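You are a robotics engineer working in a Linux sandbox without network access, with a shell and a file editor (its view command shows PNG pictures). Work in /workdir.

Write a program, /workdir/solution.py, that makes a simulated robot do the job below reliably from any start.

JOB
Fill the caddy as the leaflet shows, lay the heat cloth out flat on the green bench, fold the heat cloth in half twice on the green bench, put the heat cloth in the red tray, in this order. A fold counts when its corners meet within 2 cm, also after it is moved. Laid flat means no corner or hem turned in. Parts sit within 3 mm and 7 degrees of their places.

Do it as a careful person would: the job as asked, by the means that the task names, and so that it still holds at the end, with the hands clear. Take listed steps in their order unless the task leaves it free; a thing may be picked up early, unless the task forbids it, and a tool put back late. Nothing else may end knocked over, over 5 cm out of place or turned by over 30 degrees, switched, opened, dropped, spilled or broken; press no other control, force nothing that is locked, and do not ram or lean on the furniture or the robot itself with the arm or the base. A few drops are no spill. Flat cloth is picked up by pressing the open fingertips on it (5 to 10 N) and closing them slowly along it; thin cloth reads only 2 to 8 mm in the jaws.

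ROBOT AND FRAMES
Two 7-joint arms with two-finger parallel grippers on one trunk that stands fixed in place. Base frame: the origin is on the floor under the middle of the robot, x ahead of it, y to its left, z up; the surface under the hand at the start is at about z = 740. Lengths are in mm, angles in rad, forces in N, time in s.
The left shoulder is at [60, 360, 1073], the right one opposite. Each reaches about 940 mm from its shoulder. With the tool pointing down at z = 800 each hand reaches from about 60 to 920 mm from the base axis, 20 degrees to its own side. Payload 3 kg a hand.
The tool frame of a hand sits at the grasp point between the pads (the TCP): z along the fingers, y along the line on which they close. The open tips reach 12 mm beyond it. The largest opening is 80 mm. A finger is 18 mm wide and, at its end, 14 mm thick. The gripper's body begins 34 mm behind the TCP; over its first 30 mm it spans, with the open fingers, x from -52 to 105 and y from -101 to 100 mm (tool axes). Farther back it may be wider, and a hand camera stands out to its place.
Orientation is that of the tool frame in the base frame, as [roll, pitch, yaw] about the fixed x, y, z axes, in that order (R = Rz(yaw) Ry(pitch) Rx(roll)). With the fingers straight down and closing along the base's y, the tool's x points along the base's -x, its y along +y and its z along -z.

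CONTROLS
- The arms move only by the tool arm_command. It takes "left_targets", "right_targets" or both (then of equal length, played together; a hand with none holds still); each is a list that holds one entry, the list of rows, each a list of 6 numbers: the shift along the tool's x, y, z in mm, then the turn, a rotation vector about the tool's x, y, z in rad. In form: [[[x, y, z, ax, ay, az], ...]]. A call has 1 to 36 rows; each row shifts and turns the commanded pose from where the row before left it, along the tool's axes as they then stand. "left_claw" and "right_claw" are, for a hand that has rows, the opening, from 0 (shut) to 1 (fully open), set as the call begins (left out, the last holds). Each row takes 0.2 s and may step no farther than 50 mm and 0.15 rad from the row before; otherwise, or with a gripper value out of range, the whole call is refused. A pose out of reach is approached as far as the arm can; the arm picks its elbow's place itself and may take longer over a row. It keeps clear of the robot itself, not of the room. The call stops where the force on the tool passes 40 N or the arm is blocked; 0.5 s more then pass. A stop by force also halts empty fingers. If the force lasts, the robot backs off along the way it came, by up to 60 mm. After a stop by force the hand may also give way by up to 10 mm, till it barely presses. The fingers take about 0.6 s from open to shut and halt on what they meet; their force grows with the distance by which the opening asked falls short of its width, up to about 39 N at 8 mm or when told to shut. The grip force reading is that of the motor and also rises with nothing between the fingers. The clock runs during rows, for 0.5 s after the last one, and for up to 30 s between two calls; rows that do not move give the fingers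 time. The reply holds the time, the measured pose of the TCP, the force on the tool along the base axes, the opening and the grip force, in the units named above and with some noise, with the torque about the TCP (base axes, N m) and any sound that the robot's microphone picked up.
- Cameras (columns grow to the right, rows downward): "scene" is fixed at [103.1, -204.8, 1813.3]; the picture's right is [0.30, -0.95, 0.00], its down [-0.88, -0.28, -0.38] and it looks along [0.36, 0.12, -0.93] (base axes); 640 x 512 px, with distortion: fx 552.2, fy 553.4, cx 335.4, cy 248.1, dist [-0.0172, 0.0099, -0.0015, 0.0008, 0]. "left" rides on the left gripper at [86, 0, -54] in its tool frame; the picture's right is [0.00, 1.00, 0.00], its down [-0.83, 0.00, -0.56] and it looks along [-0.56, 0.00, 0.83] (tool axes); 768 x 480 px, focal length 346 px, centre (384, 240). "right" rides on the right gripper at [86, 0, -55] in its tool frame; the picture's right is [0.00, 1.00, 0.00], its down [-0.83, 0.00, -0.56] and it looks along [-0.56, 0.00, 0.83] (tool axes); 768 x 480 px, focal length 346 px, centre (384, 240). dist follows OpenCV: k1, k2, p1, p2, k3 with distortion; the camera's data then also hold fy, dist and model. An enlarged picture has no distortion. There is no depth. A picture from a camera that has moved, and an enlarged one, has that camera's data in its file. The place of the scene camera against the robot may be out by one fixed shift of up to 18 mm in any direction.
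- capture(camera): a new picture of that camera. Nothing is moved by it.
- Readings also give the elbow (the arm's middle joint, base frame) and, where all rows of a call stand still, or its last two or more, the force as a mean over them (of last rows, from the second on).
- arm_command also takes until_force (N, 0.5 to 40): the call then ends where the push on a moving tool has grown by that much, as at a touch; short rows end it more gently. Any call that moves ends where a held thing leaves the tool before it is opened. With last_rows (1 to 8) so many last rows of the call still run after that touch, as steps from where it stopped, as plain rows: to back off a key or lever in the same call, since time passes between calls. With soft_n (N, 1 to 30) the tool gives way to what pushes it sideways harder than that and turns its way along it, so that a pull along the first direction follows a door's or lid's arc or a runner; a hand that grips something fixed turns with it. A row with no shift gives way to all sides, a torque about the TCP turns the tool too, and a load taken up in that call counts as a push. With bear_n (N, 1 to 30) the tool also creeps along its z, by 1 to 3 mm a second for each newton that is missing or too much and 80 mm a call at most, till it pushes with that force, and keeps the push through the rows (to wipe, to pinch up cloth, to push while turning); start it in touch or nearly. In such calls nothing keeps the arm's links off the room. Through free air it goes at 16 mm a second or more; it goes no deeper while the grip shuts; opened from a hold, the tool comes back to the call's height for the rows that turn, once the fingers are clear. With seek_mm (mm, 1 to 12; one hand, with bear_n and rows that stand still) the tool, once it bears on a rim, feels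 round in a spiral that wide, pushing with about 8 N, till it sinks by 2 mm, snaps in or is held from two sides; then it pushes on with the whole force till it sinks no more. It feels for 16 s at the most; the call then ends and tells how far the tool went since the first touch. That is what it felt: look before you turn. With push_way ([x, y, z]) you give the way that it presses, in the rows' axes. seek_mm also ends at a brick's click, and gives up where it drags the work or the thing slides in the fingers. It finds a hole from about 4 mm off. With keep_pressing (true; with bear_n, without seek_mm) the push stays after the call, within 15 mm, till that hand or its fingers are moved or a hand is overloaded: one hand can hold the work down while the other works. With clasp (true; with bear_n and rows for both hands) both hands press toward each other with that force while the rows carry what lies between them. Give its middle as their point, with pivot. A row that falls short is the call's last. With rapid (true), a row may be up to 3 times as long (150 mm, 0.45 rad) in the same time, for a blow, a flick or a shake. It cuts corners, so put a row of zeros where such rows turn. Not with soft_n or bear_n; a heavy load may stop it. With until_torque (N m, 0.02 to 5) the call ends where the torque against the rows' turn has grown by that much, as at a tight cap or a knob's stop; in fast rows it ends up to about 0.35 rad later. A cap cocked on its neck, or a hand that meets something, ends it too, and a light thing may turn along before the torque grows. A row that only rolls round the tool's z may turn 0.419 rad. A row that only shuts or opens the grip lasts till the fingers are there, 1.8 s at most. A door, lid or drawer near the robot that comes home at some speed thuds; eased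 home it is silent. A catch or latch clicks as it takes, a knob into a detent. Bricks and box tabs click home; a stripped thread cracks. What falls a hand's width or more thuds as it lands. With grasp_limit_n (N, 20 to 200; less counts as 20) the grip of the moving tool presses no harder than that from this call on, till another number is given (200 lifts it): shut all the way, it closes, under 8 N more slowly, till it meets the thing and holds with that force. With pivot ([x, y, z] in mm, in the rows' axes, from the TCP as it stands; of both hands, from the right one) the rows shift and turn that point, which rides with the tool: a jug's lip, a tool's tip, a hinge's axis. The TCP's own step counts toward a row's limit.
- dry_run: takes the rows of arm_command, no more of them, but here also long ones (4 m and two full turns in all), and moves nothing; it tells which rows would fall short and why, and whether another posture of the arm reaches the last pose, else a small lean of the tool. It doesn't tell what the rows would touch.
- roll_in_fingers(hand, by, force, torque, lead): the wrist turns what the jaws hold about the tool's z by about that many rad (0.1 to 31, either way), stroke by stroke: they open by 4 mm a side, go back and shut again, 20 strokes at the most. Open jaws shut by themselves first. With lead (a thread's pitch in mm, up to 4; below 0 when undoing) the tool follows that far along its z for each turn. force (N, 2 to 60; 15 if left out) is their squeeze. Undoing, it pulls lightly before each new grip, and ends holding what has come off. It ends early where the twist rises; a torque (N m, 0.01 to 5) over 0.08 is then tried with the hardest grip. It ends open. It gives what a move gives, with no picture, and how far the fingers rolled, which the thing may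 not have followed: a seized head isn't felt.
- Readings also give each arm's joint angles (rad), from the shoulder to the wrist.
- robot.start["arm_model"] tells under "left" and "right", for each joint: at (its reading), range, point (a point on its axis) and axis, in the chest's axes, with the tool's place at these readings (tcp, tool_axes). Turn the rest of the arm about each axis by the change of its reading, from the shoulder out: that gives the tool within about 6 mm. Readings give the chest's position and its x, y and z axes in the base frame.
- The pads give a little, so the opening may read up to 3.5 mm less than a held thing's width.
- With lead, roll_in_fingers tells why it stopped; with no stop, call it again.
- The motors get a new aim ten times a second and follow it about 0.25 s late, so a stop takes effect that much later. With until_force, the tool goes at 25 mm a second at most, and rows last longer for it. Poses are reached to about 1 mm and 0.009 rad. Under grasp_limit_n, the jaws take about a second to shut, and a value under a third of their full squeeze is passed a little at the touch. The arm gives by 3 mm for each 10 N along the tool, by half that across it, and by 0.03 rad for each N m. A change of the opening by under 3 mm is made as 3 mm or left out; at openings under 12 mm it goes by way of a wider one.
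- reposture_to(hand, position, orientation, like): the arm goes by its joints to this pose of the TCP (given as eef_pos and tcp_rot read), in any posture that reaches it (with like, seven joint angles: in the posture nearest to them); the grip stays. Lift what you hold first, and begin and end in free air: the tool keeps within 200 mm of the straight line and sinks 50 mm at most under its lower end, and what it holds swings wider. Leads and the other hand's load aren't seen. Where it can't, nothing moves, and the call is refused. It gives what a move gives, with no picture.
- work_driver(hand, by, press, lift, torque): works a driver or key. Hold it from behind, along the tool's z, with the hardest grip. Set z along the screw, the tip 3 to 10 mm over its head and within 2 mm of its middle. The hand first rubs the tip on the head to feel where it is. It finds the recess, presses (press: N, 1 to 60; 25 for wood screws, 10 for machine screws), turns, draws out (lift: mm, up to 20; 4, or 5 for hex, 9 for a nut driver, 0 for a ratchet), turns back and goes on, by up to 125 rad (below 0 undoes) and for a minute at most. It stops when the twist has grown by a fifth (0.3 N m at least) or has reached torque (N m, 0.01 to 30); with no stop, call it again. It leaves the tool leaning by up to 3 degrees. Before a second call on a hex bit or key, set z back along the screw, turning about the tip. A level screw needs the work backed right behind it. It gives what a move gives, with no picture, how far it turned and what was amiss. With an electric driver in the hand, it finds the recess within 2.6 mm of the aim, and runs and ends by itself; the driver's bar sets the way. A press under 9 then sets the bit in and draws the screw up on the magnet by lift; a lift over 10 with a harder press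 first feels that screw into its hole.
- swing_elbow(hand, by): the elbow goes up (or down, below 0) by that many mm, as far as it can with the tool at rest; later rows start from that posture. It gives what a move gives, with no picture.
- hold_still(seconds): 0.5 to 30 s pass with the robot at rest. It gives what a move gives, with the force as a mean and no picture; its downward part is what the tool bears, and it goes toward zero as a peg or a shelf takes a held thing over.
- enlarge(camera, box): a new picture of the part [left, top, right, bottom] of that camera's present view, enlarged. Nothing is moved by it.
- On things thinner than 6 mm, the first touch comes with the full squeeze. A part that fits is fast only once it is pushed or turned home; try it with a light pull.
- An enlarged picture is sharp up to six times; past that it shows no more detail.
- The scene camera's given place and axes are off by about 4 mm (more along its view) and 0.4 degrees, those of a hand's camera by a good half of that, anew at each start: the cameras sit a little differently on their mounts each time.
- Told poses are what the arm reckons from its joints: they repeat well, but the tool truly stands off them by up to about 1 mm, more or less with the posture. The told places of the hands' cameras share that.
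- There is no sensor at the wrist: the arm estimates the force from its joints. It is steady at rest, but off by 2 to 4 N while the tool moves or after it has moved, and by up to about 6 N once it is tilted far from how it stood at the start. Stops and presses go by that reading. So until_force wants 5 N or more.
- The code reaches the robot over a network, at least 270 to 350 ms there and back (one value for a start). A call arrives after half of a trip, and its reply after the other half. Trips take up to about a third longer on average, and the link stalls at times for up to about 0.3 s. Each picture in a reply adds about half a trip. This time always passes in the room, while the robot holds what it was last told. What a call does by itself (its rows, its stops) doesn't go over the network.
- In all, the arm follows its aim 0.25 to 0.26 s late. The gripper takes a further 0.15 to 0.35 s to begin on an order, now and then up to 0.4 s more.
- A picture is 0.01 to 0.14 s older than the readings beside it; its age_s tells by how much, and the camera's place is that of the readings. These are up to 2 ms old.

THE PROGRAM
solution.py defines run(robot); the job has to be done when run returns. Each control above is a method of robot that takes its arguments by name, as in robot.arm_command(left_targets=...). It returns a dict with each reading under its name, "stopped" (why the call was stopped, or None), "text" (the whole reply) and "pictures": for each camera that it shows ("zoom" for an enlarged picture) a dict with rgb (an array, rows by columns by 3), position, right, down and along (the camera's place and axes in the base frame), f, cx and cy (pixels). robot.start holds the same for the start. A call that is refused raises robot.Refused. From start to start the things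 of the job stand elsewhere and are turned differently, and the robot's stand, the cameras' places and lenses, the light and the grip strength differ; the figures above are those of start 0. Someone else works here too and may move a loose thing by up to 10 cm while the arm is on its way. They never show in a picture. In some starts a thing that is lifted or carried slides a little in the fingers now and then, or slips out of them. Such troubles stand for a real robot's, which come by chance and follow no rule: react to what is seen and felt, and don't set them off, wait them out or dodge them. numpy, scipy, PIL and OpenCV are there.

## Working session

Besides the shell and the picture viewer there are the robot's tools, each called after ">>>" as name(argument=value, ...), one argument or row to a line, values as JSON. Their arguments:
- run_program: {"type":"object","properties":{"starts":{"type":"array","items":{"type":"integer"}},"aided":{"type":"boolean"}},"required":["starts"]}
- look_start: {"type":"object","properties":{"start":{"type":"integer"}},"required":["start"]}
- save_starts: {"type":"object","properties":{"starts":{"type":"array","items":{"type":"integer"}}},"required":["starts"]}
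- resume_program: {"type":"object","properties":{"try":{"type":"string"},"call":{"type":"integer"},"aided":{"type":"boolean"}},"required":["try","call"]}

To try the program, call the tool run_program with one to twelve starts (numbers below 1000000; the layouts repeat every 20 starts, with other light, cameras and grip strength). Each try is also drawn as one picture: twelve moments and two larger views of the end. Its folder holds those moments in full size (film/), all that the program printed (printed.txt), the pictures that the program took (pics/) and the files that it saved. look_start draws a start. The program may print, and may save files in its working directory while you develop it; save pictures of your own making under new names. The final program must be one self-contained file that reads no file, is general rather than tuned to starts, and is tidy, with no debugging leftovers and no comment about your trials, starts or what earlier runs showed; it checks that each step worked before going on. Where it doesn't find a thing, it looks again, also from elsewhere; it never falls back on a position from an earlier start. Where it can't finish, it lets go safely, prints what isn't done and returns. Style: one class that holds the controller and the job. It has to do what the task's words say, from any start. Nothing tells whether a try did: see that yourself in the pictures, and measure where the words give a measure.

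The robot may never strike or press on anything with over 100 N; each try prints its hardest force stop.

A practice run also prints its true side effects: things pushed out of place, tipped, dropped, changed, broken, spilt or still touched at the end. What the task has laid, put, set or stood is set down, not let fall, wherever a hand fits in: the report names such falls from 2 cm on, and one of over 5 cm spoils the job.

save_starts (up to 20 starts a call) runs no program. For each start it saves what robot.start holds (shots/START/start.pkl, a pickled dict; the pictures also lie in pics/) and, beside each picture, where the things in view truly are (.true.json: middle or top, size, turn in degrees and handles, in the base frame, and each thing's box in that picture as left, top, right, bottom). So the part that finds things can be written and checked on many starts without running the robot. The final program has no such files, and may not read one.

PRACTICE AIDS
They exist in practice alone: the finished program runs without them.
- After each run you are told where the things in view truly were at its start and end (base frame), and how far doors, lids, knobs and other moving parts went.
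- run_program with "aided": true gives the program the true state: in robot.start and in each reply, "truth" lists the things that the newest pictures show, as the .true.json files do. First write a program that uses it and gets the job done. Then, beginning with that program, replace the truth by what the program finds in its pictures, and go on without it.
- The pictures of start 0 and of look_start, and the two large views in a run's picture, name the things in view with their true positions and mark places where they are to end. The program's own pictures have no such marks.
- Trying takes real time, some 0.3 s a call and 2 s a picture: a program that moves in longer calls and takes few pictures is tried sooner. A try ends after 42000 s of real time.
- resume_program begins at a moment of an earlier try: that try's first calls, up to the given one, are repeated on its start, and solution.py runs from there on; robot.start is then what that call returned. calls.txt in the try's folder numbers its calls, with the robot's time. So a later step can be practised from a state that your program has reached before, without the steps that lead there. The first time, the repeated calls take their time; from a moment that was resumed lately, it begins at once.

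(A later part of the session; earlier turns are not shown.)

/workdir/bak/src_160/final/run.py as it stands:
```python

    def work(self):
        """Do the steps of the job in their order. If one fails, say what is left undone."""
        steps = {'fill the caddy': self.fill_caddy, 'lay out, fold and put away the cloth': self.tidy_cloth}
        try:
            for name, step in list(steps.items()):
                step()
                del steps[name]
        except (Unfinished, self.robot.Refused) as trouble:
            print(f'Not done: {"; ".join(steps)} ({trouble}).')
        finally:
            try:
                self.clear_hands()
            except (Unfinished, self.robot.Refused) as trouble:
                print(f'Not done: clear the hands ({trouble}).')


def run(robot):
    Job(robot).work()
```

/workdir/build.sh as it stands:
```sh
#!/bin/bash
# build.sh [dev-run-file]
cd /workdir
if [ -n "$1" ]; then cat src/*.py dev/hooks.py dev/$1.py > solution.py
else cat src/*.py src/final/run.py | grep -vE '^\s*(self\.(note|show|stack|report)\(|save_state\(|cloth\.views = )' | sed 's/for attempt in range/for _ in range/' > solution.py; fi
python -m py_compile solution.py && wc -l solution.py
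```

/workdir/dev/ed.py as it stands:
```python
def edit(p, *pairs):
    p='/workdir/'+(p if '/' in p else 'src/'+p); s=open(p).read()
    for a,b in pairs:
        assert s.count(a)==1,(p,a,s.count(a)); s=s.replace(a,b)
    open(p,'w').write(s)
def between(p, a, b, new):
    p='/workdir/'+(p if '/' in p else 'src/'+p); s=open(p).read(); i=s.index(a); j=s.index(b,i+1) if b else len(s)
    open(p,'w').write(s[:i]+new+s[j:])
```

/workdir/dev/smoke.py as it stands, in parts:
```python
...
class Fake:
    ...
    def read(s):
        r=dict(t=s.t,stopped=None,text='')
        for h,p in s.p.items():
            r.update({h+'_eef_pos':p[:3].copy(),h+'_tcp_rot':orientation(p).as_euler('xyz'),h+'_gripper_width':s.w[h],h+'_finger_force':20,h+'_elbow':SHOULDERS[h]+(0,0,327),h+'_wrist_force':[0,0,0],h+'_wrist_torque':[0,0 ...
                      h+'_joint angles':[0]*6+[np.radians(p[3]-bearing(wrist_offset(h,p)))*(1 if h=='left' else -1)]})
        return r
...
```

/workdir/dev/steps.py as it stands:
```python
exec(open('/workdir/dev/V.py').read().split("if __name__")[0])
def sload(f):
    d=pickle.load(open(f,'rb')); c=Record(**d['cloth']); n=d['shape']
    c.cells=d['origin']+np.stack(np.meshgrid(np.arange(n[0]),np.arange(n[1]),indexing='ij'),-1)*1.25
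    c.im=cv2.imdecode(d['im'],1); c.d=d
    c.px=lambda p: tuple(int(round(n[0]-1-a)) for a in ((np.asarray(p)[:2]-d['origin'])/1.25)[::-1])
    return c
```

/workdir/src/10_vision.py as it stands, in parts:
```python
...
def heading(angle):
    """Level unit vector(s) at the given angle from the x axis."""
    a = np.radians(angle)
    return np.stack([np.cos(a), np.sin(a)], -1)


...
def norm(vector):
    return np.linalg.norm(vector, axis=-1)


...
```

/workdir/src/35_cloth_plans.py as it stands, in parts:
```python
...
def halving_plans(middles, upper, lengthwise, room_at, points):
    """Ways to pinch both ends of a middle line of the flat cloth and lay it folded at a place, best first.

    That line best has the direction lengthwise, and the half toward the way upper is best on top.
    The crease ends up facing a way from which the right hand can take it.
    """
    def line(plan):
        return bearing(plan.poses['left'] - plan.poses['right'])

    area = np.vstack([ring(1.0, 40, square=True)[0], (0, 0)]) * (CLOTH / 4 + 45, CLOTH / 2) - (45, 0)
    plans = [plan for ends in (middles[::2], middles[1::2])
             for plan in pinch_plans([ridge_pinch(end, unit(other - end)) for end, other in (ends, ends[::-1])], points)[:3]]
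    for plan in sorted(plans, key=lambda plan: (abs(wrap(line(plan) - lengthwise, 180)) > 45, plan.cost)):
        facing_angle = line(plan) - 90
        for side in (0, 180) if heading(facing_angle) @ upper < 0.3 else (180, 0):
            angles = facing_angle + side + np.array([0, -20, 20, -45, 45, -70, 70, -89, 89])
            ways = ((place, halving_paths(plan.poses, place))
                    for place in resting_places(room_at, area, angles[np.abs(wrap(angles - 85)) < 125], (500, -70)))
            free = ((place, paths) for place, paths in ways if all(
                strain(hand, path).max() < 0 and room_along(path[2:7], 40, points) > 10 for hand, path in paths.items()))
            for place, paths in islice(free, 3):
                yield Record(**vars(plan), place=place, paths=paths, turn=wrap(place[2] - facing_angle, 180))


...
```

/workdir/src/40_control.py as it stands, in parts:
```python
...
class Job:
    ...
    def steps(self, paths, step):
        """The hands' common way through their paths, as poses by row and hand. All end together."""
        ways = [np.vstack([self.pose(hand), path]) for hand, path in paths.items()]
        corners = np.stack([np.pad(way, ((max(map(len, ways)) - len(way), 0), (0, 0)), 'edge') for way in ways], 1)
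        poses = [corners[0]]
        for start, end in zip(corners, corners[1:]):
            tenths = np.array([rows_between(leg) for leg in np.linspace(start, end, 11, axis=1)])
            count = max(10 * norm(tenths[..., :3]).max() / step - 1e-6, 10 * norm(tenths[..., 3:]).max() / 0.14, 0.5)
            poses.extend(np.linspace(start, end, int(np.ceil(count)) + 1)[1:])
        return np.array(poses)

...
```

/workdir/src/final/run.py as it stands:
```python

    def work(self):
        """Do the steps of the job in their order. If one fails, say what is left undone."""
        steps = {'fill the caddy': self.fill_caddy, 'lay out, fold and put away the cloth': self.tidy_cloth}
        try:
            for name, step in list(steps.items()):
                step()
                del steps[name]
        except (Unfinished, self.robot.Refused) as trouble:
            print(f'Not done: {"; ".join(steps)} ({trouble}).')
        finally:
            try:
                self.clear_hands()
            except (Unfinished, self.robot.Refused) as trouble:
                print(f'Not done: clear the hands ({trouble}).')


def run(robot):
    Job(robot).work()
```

```bash
cd /workdir && python - <<'E'
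exec(open('dev/ed.py').read())
edit('src/40_control.py',("""count = max(10 * norm(tenths[..., :3]).max() / step - 1e-6, 10""","""count = max(norm(end[:, :3] - start[:, :3]).max() / step, 10"""))
E
echo ------; cat dev/run_lab2.py; cat dev/HB.py | head -40
```

```text
A direct / B squeeze+loosen)
------
# cloth-only lab: parts stay where they stand
DRAWS = (np.inf,)
_room = Job.room_at
def room_at(self, cells):
    r = _room(self, cells)
    for p in (self.loose if self.tray_home is not None else []): r = np.minimum(r, norm(cells - p.pose[:2]) - 25)
    return r
Job.room_at = room_at
def prepare(job):
    views = job.survey(); job.calibrate_camera()
    job.find_loose(views, list(TUBE_COLOURS + ('candle', 'candle', 'block', 'glue')))
    job.see_tray()
    for hand in SHOULDERS: job.align_camera(hand)
    job.tray_home = job.tray; job.make_room(); save_state(job); job.note('ATTEMPT', 0)
def state(job, tag):
    c = job.see_cloth(job.square[:2]); job.show(c, None, tag)
    job.note('RESULT', tag, round(c.share, 2), is_flat(c), [(f.place.round(), round(f.lack), round(f.height), 'T' * bool(f.tent)) for f in find_flaws(c)] if c.share > 0.9 else ''); return c
def run(robot): guarded(Job(Spy(robot)), body)
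START = int(os.getcwd().split('start')[-1]) if 'start' in os.getcwd() else 0
LIMIT = 620
_see = Job.see_cloth
def _limited(self, place):
    if self.readings['t'] > LIMIT + getattr(self, 'grace', 0): raise Unfinished('dev time limit')
    return _see(self, place)
Job.see_cloth = _limited
_legs = Job.lead_in_legs
def _probed(self, paths, legs):
    if len(paths) == 2 and legs[0] == (1, 15, 0):
        for rise in (50, 100, 150):
            self.lead({h: p[0] - (0, 0, 196 - rise, 0, 0, 0) for h, p in paths.items()}, 15)
            for h in paths: self.look(h)
            self.note('probe', rise, self.nv, np.round(_c4(self)).tolist(), [self.pose(h)[:2].round().tolist() for h in SHOULDERS])
    return _legs(self, paths, legs)
Job.lead_in_legs = _probed
def body(job):
    prepare(job)
    cloth = job.spread_cloth(); job.grace = 300
    X = _c4(job); true = bearing(X[1, :2] - X[3, :2]) - job.square[2]
    job.note('BIAS', round(wrap(job.bias, 180)), round(wrap(true, 180))); job.bias = true
    place = job.halve(cloth)
    if place is not None:
        cloth = job.see_folded(place, 2, 26, stroke=False)
        plan = cloth and job.quarter(cloth, place[2])
        if plan:
            cloth = job.see_folded(plan.place, 4, 30)
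            if cloth and job.readings['t'] < 720:
                job.see_folded(job.stow(cloth, plan.place[2], plan.twist), 4, 30, False)
import sys,glob,re,numpy as np
for r in sys.argv[1:]:
  for d in sorted(glob.glob(f'/workdir/runs/{r}_start*')):
    L=open(d+'/log.txt').read().split('\n'); h=None
    for i,l in enumerate(L):
        m=re.match(r'\[\d+\] STEP (\d+) (\[\[.*?\]\])',l)
        if m: st=m[1]; T=np.array(eval(m[2]))
        if ' flaws ' in l: fl=re.findall(r"\]\), (\d+, \d+), \d+, '(T?)'",l)
        if 'halve to' in l and h is None:
            I=eval(l[l.index('{'):]); h=(st,(T[:,2]-741).astype(int).tolist(),sorted(I),[a+b for a,b in fl])
        if 'FOLDED 330' in l:
            m=re.match(r'\[\d+\] STEP (\d+) (\[\[.*?\]\])',L[i+1]); X=np.array(eval(m[2])); H=re.findall(r'(\d+)\]\)$',l)
            rg=[x.split()[-2][:4] for x in L[i:i+6] if 'ragged' in x]
            if H and int(H[0])>=14: print(d[-12:].replace('_start',':'),h,'H',H[0],m[1],(X[:,2]-741).astype(int).tolist(),rg)
            break
```

```bash
cd /workdir && cat src/50_caddy.py
```

```text
    # ------------------------------------------------------------ filling the caddy

    def survey(self, shift=0.0):
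        """Views of the whole work area, with the bench, the leaflet, the tray and the caddy found in them."""
        views = [self.look_from((x - shift / 2, y + shift), 1230, pitch) for x, y, pitch in (
            (450, -20, 34), (450, 250, 34), (450, 520, 34), (570, 540, 15), (570, 300, 15), (570, 60, 15))]
        self.cameras['left'].cast = colour_cast(views)
        for view in views:
            view.cast = self.cameras['left'].cast
        self.bench = find_bench(views)
        self.leaflet = find_leaflet(views, self.bench)
        self.tray = find_tray(views, self.bench)
        self.parking['right'][1] = max(self.tray[1] - 60, -480)
        self.caddy, _ = find_caddy(views, self.bench, (220, -250), (900, 720))
        cells = grid((200, -300), (900, 700), 10).reshape(-1, 2)
        self.covered = cells[blend(views, 'bench', at(cells, BENCH))[0] < 0.3]
        return views

    def calibrate_camera(self):
        """Use the caddy as a target, to learn how the left camera truly sits on its mount."""
        views = []
        for yaw, side, height in ((0, -90, 1040), (0, 50, 930), (-90, 0, 930), (-180, 0, 930)):
            self.reach('left', tool_pose(placed((-25, side), (*self.caddy[:2], yaw)), height, yaw), 930, opening=80)
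            views.append(self.look('left', at(self.caddy, CADDY_TOP), 90))
        fit = calibrate(views, self.caddy)
        if fit is None:
            return None
        self.cameras['left'].error, self.caddy = fit
        return dot_colours(views, self.caddy)

    def room_at(self, cells):
        """How far places are from the caddy, the leaflet and the tray."""
        return np.min([gap(box(self.caddy, np.negative(CADDY_HALF), CADDY_HALF), cells),
                       gap(box(self.leaflet, (0, -210), (193, 210)), cells),
                       gap(box(self.tray, (-115, -115), (115, 115)), cells)], 0)

    def find_loose(self, views, names):
        """Find the named parts where they stand on the bench."""
        cells = grid((200, -400), (900, 720), 2.5).reshape(-1, 2)
        cells = cells[(gap(self.bench, cells) < 0) & (self.room_at(cells) > 8)]
        for view in views:
            mount(view, self.cameras['left'].error)
        self.loose = [Record(name=name, pose=pose, sure=score > 0.5 and not self.failed_at(pose))
                      for name in dict.fromkeys(names)
                      for pose, score in find_parts(views, name, cells, names.count(name)) if score > 0.28]

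    def failed_at(self, pose):
        """Whether a close look or a grip has already failed at about this place or tool pose."""
        return any(len(other) == len(pose) and norm((other - pose)[[0, 1, *range(3, len(pose))]]) < 30 for other in self.failures)

    def hole_pose(self, hole):
        return np.append(placed(hole, self.caddy), self.caddy[2])

    def fill_caddy(self):
        """Tubes by the dots at their holes, then the candles, the block and the glue."""
        for shift in (0, 50, -50):
            views = self.survey(shift)
            colours = self.calibrate_camera()
            if colours:
                break
        else:
            raise Unfinished('the caddy was not found')
        places = dict(zip(colours, TUBE_HOLES))
        waiting = [Record(name=name, hole=hole, step=step, failures=0) for name, hole, step in zip(
            TUBE_COLOURS + ('candle', 'candle', 'block', 'glue'),
            [places[colour] for colour in TUBE_COLOURS] + CANDLE_HOLES + [BLOCK_HOLE, GLUE_HOLE],
            (1, 1, 1, 1, 2, 2, 3, 4))]
        self.find_loose(views, [slot.name for slot in waiting])
        while waiting:
            slot = min(waiting, key=lambda slot: (slot.step, slot.failures // 3))
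            if self.seat_part(slot):
                waiting.remove(slot)
                self.seated.append(slot)
                waiting = waiting or self.empty_slots()
                if len(self.loose) >= len(waiting):
                    continue
            slot.failures += 1
            if slot.failures > 8:
                raise Unfinished(f'the {slot.name} part could not be put in the caddy')
            views = self.survey(40 * (slot.failures % 3 - 1))
            self.find_loose(views, [slot.name for slot in waiting])
            if slot in waiting and not any(part.sure for part in self.loose if part.name == slot.name):
                self.right_part(views, slot.name)

    def empty_slots(self):
        """Look down on the caddy, and give back the slots in which no part shows."""
        self.loose, empty = [], self.seated
        for shift in ((0, 0), (-50, 40), (-50, -40)):
            views = [self.look_from(self.caddy[:2] + shift, 1200, target=at(self.caddy, CADDY_TOP + 50), half=110)]
            empty = [slot for slot in empty if top_shows(views, slot.name, self.hole_pose(slot.hole), HOLE_FLOOR) < 0.3]
            if not empty:
                break
        self.seated = [slot for slot in self.seated if slot not in empty]
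        return empty

    def seat_part(self, slot):
        """Take a part to its hole, by way of a free spot on the bench if one grip will not do."""
        parts = [part for part in self.loose if part.name == slot.name]
        if not parts:
            return False
        part = max(parts, key=lambda part: (
            part.sure, clearance(tool_pose(part.pose, 810), 30, self.obstacles(part))[0]))
        plan = self.plan_transfer(part, self.hole_pose(slot.hole), HOLE_FLOOR)
        if plan is None and self.move_aside(part):
            plan = self.plan_transfer(part, self.hole_pose(slot.hole), HOLE_FLOOR)
        if not (plan and self.pick_part(part, plan)):
            return False
        if self.insert_part(part, plan, slot.hole):
            return True
        if self.holds(part):
            self.set_down(part, plan.place[4])
        return False

    def free_spots(self):
        """Poses on the bench, in easy reach and clear of everything, turned as the caddy is; the best first."""
        cells = grid((250, -200), (750, 700), 20).reshape(-1, 2)
        cells = cells[np.abs(norm(cells - SHOULDERS['left'][:2]) - 480) < 100]
        room = np.minimum(KDTree(np.vstack([self.obstacles()[:, :2], self.covered])).query(cells)[0],
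                          -gap(self.bench, cells))
        order = np.argsort(0.05 * norm(cells - self.caddy[:2]) - np.minimum(room, 140))
        return at(cells[order[room[order] >= min(room.max(), 70)]], self.caddy[2])

    def plan_transfer(self, part, goal, floor):
        """The best way to take a part to a goal that the arm can follow, or None."""
        for plan in plan_transfers(part.name, part.pose, goal, floor, self.obstacles(part)):
            path = np.vstack([self.way('left', self.pose('left'), plan.pick, 930),
                              self.way('left', plan.pick, plan.place, plan.carry)])
            if self.can_follow({'left': path}):
                return plan
        return None

    def move_aside(self, part):
        """Stand a part on a free spot."""
        plan = self.plan_transfer(part, self.free_spots()[0], BENCH)
        return bool(plan) and self.pick_part(part, plan) and self.set_down(part, plan.place[4])

    def pick_part(self, part, plan):
        """Look closely at a standing part and grip it."""
        kind = PARTS[part.name]
        above = raised(plan.pick, max(895, BENCH + kind.height + 65))
        for stand in (above, within_reach('left', above[None] + (0, 0, 30, np.sign(-40 - above[3]) * 50, 0, 0))[0]):
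            self.reach('left', stand, 930, 2 * kind.radius + 14)
            pose, sure = fit_part(self.look('left', at(part.pose, BENCH + kind.height / 2), 70), part.name, part.pose)
            self.note('fit', part.name, pose, sure)
            if sure > 0.52:
                yaw = plan.pick[3] + (wrap(pose[2] - plan.pick[3], 90) if kind.square else 0)
                grip = tool_pose(pose[:2] + heading(yaw) * plan.shift, plan.pick[2], yaw, plan.pick[4])
                return self.move({'left': raised(grip, above[2] - 10)}) and self.take(part, grip, at(pose, BENCH))
        self.failures.append(part.pose)
        return False

    def take(self, part, grip, foot):
        """Come down on a part and grip it. Notes where its foot then is in the tool's frame."""
        opening = self.width('left')
        if not self.move({'left': grip}, step=22, rest=1):
            return False
        self.grip(['left'], 0)
        if not self.holds(part):
            self.grip(['left'], opening)
            return False
        tcp, turn = self.tool('left')
        part.foot = turn.inv().apply(foot - tcp) * (1, 0, 1)
        self.held, self.loose = part, [other for other in self.loose if other is not part]
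        return True

    def holds(self, part):
        return abs(self.width('left') - 2 * PARTS[part.name].radius + 1) < 3

    def foot(self, part):
        """Where the foot of the held part is."""
        tcp, turn = self.tool('left')
        return tcp + turn.apply(part.foot)

    def carry(self, part, place, height, pose):
        """Bring the held part over a place. False if it is no longer in the fingers."""
        goal = pose_with(part.foot, at(place, height), pose)
        self.travel('left', goal, goal[2] - height + CARRY)
        return self.holds(part)

    def lower(self, part, place, height, pose):
        """Lower the foot of the held part toward a place and height, till it touches."""
        self.move({'left': pose_with(part.foot, at(place, height), pose)}, step=5, until_force=6)
        self.note('depth', self.foot(part)[2], self.force('left'), self.width('left'))

    def let_go(self, middle):
        """Let a part go and rise over its middle, with the fingers as wide as its neighbours allow."""
        pose, width, points = np.r_[middle[:2], self.pose('left')[2:]], self.width('left'), self.obstacles()
        for rise in (0, 16):
            opening = width + next((more for more in (16, 12, 8) if clearance(
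                pose + (0, 0, rise, 0, 0, 0), width + more, points[points[:, 2] > CADDY_TOP])[0] > 1.5), 5)
            if opening > self.width('left') + 3.5:
                self.grip(['left'], opening)
            self.move({'left': pose + np.outer((rise, rise + 16), (0, 0, 1, 0, 0, 0))}, step=6)
        self.move({'left': raised(pose, 930)}, step=22)

    def set_down(self, part, pitch, lying=None):
        """Put the held part on a free spot of the bench, with the hand at a pitch.

        A part that lies, at the given angle to the hand, is laid so that it can be stood up from there.
        """
        def options():
            for spot in self.free_spots()[:60:3]:
                height = pose_with(part.foot, at(spot, BENCH), tool_pose(spot, 0, 0, pitch))[2]
                poses, room, cost = grip_options(part.name, spot, height, pitch, 0, 40, points)
                twist = np.abs(poses[:, 3] - bearing(spot[:2] - SHOULDERS['left'][:2]) + 75)
                order = np.argsort(cost - np.minimum(room, 30) + 0.05 * twist)
                for pose in poses[order[room[order] > 8]][::1 if PARTS[part.name].square else 4][:6]:
                    if lying is None or any(plan.upright for plan in plan_rightings(
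                            part.name, np.append(spot[:2], wrap(pose[3] + lying)), points, [0])):
                        if self.can_follow({'left': self.way('left', now, pose, height - BENCH + CARRY)}):
                            yield spot, pose

        points, now = self.obstacles(), self.pose('left')
        spot, pose = next(options(), (self.free_spots()[0], now))
        if not self.carry(part, spot, BENCH + 30, pose):
            return False
        self.lower(part, spot, BENCH - 10, pose)
        part.pose, part.sure = np.append(self.foot(part)[:2], spot[2]), True
        self.let_go(self.pose('left'))
        if lying is None and abs(pose[4] - pitch) < 5:
            self.loose.append(part)
        return True

    def right_part(self, views, name):
        """Look for a part that lies on the bench, and stand it up."""
        doubtful = [part for part in self.loose if part.name == name]
        self.loose = [part for part in self.loose if part.name != name]
        cells = grid((200, -120), (900, 720), 3)
        allowed = (self.room_at(cells) > 3) & ~heap(views, cells, self.bench)
        for part in self.loose:
            allowed &= (norm(cells - part.pose[:2]) > 25) | (not part.sure)
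        for _ in range(3):
            part = Record(name=name, pose=find_lying(views, name, cells, allowed, self.bench)[0])
            allowed &= norm(cells - part.pose[:2]) > 45
            for _ in range(4):
                part.pose = self.inspect_lying(name, part.pose)
                if part.pose is None:
                    break
                if self.handle_lying(part):
                    return
        self.loose += doubtful

    def inspect_lying(self, name, rough):
        """The pose of a lying part from close above, or None if it is not there."""
        yaw = bearing(rough[:2] - SHOULDERS['left'][:2])
        try:
            view = self.look_from(rough, 1100, yaw=yaw, target=at(rough, BENCH), half=110)
        except Unfinished:
            return None
        cells = grid(rough[:2] - 100, rough[:2] + 100, 1.5)
        allowed = (self.room_at(cells) > 3) & ~heap([view], cells, self.bench)
        pose, score = find_lying([view], name, cells, allowed, self.bench)
        self.note('lying', name, pose, score)
        return top_forward(view, name, pose) if score > 0.38 else None

    def handle_lying(self, part):
        """Stand a lying part up (then True), or else make room around it."""
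        for plan in plan_rightings(part.name, part.pose, self.obstacles()):
            if not self.failed_at(plan.pick) and self.can_follow({'left': self.way('left', self.pose('left'), plan.pick, 960)}):
                self.note('righting', plan)
                if (self.travel('left', raised(plan.pick, 900), 960, plan.opening)
                        and self.take(part, plan.pick, plan.foot)):
                    return self.set_down(part, plan.pitch, None if plan.upright else -plan.turn) and plan.upright
                self.failures.append(plan.pick)
                self.reset_posture('left')
                return False
        near = [other for other in self.loose if norm(other.pose[:2] - part.pose[:2]) < 150]
        if near:
            self.move_aside(min(near, key=lambda other: norm(other.pose[:2] - part.pose[:2])))
        return False

    def refit_caddy(self, part):
        """Measure the caddy again, with a part in the hand. False if it was not where it had been."""
        def view_of(half):
            view = self.look('left', at(self.caddy, CADDY_TOP), half)
            hide(view, self.foot(part) + list(product((-17, 17), (-17, 17), (-15, PARTS[part.name].height))))
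            return view

        view = view_of(100)
        for slot in self.seated:
            hide(view, part_points(slot.name, self.hole_pose(slot.hole), HOLE_FLOOR))
        pose, share = fit_outline([view], caddy_outline, self.caddy, (6, 4, 2, 1.2), True)
        self.note('caddy', pose - self.caddy, share)
        if share > 0.55:
            self.caddy = pose
            return True
        self.move({'left': within_reach('left', raised([self.pose('left')], 1120))}, rest=1)
        self.caddy, _ = find_caddy([view_of(500)], self.bench, self.caddy[:2] - 240, self.caddy[:2] + 240)
        return False

    def insert_part(self, part, plan, hole):
        """Carry the held part over its hole, aim, and lower it till it stands in it."""
        planned = self.caddy[2]
        for _ in range(3):
            back = heading(plan.place[3]) * min(plan.place[4], 0) * 4  # keeps the caddy in view
            if not self.carry(part, self.hole_pose(hole)[:2] + back, CARRY, plan.place):
                return False
            if self.refit_caddy(part):
                break
        else:
            return False
        pose = plan.place + (0, 0, 0, wrap(self.caddy[2] - planned), 0, 0)
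        place = self.hole_pose(hole)
        if not (self.move({'left': [pose_with(part.foot, at(place, height), pose)
                                    for height in (CARRY, CADDY_TOP + 30)]}, step=22)
                and self.move({'left': pose_with(part.foot, at(place, CADDY_TOP + 18), pose)}, step=6, rest=1)):
            return False
        middle = pose_with(part.foot, at(place, CADDY_TOP), pose)
        for seek in (3, 6, 0):
            self.lower(part, place, HOLE_FLOOR + (plan.drop or -5), pose)
            held = self.holds(part)
            if not held or self.foot(part)[2] < CADDY_TOP - 6:
                self.let_go(middle)
                return held or self.is_seated(part.name, hole)
            if seek:
                down = orientation(pose).inv().apply(-UP).tolist()
                self.grip(['left'], 0, rows=3, bear_n=8, seek_mm=seek, push_way=down)
                place = self.foot(part)
        return False

    def is_seated(self, name, hole):
        """Whether the hand's camera, from where it is, shows the part standing on the hole's floor."""
        pose = self.hole_pose(hole)
        view = self.look('left', at(pose, HOLE_FLOOR + PARTS[name].height / 2), 80)
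        fit, sure = fit_part(view, name, pose, HOLE_FLOOR)
        self.note('seated', name, fit - pose, sure)
        return sure > 0.45 and norm(fit[:2] - pose[:2]) < 3
```

```bash
cd /workdir && cp -r src bak/src_163 && ./build.sh run_all && python dev/smoke.py $(cat dev/layout_runs.txt | tr ' ' '\n' | head -4) 2>&1 | cut -c1-250; ./build.sh run_all
```

```text
2568 solution.py
2568 solution.py
start240 [ 437. -486.    0.] sq [ 490. -190.   20.] half [510. -90.  -0.] (0, 70) q (array([ 522., -287.,  200.]), 45, ('r', 22, array([ 722., -588.]), -154)) [  -6.  -18. -134.] [90, 14, 0] 3.5
    [('rub', 2, 1, 225), ('rub', 2, 2, 229), ('rub', 2, 1, 225), ('rub', 2, 2, 230), ('FLIP co1.0 co1.0', 2, 2, 279), ('co1.0 co1.0', 2, 0, 369), ('co1.0', 1, 4, 0)] 3.3
start221 [ 542. -435.    0.] sq [530.  10.   0.] half [570. -70.  -2.] (88, 0) q (array([ 617., -128.,  -70.]), -45, ('r', 22, array([260.,   0.]), -150)) [  -5.   -5. -135.] [90, 0, 0] 3.1
    [('rub', 2, 0, 221), ('rub', 2, 0, 170), ('rub', 2, 0, 171), ('rub', 2, 0, 170), ('FLIP co1.0 co1.0', 2, 0, 278), ('co1.0 co1.0', 2, 1, 380), ('co1.0', 1, 0, 0)] 3.1
start242 [ 590. -336.    0.] sq [570.   0.   0.] half [610. -70.  -2.] (88, 0) q (array([667., -69., -70.]), -45, ('r', 22, array([310.,  59.]), -135)) [  -5.   -5. -135.] [90, 0, 0] 3.2
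    [('rub', 2, 0, 221), ('rub', 2, 0, 170), ('rub', 2, 4, 219), ('rub', 2, 0, 170), ('FLIP co1.0 co1.0', 2, 0, 278), ('co1.0 co1.0', 2, 2, 383), ('co1.0', 1, 0, 0)] 3.2
start243 [ 440. -333.    0.] sq [520. -60.   0.] half [510. -70. -20.] (0, 70) q (array([ 555., -134.,  200.]), 45, ('r', 22, array([ 755., -435.]), -158)) [  -5.  -19. -135.] [90, 14, 0] 3.6
    [('rub', 2, 0, 221), ('rub', 2, 0, 170), ('rub', 2, 0, 171), ('rub', 2, 0, 170), ('FLIP co1.0 co1.0', 2, 0, 278), ('co1.0 co1.0', 2, 1, 380), ('co1.0', 1, 0, 0)] 3.4
2568 solution.py
```

```bash
cd /workdir && python - <<'E'
exec(open('dev/ed.py').read())
edit('src/35_cloth_plans.py',("""        for side in (0, 180) if heading(facing_angle) @ upper < 0.3 else (180, 0):""","""        for side in (0, 180) if heading(facing_angle) @ (upper - (0.3, 0.45)) < 0 else (180, 0):"""))
E
Q=1 python dev/smoke.py $(cat dev/layout_runs.txt) 2>&1 | cut -c1-130; ./build.sh run_all
```

```text
2568 solution.py
start240 [ 437. -486.    0.] sq [ 490. -190.   20.] half [510. -90.  -0.] (0, 70) q (array([ 522., -287.,  200.]), 45, ('r', 22, a
start221 [ 542. -435.    0.] sq [530.  10.   0.] half [570. -70.  -2.] (88, 0) q (array([ 617., -128.,  -70.]), -45, ('r', 22, arr
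start242 [ 590. -336.    0.] sq [570.   0.   0.] half [610. -70.  -2.] (88, 0) q (array([667., -69., -70.]), -45, ('r', 22, array(
start243 [ 440. -333.    0.] sq [520. -60.   0.] half [470.  30.  90.] (0, 0) q (array([ 555., -134.,  200.]), 45, ('r', 22, array
start244 [ 539. -438.    0.] sq [ 540. -190.    5.] half [ 570. -150.    3.] (88, 0) q (array([ 617., -131.,  -70.]), -45, ('r', 2
start205 [ 539. -384.    0.] sq [ 530. -130.    5.] half [ 550. -150.    3.] (88, 0) q (array([ 624., -161.,  -65.]), -45, ('r', 2
start226 [ 488. -381.    0.] sq [ 530. -130.    5.] half [530. -90.   3.] (88, 0) q (array([ 572., -114.,  -70.]), -45, ('r', 22, 
start247 [ 440. -432.    0.] sq [ 520. -150.   15.] half [ 590. -170.   -5.] (0, 70) q (array([ 555., -233.,  200.]), 45, ('r', 22
start208 [ 539. -282.    0.] sq [550. -20.   0.] half [570. -10.  -2.] (88, 0) q (array([622., -15., -70.]), -45, ('r', 22, array(
start209 [ 587. -336.    0.] sq [570.   0.   0.] half [610. -70.  -2.] (88, 0) q (array([667., -69., -70.]), -45, ('r', 22, array(
start230 [ 437. -384.    0.] sq [ 530. -110.    0.] half [450. -30.  90.] (0, 0) q (array([ 552., -185.,  200.]), 45, ('r', 22, ar
start231 [ 491. -333.    0.] sq [530. -70.   0.] half [510. -70.  -2.] (88, 0) q (array([567., -66., -70.]), -45, ('r', 22, array(
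start252 [ 491. -336.    0.] sq [ 460. -110.    0.] half [490. -70.  -2.] (88, 0) q (array([562., -99., -70.]), -45, ('r', 22, arr
start233 [ 440. -435.    0.] sq [ 480. -140.   20.] half [ 530. -190.   -0.] (0, 70) q (array([ 555., -236.,  200.]), 45, ('r', 22
start234 [ 542. -387.    0.] sq [530. -80.   0.] half [570. -90.  -2.] (88, 0) q (array([ 622., -120.,  -70.]), -45, ('r', 22, arr
start235 [ 440. -333.    0.] sq [520. -90.   0.] half [450. -10. 110.] (0, 20) q (array([ 555., -134.,  200.]), 45, ('r', 22, arra
start176 [ 542. -384.    0.] sq [ 530. -100.    0.] half [ 570. -110.   -2.] (88, 0) q (array([ 617., -117.,  -70.]), -45, ('r', 2
start257 [ 542. -384.    0.] sq [ 540. -150.    0.] half [ 550. -150.   -2.] (88, 0) q (array([ 620., -165.,  -60.]), -45, ('r', 2
start258 [ 491. -336.    0.] sq [ 510. -110.    0.] half [510. -90.  -2.] (88, 0) q (array([562., -99., -70.]), -45, ('r', 22, arr
start259 [ 590. -384.    0.] sq [580.   0.   0.] half [630. -70.  -2.] (88, 0) q (array([ 672., -117.,  -70.]), -45, ('r', 11, arr
2568 solution.py
```

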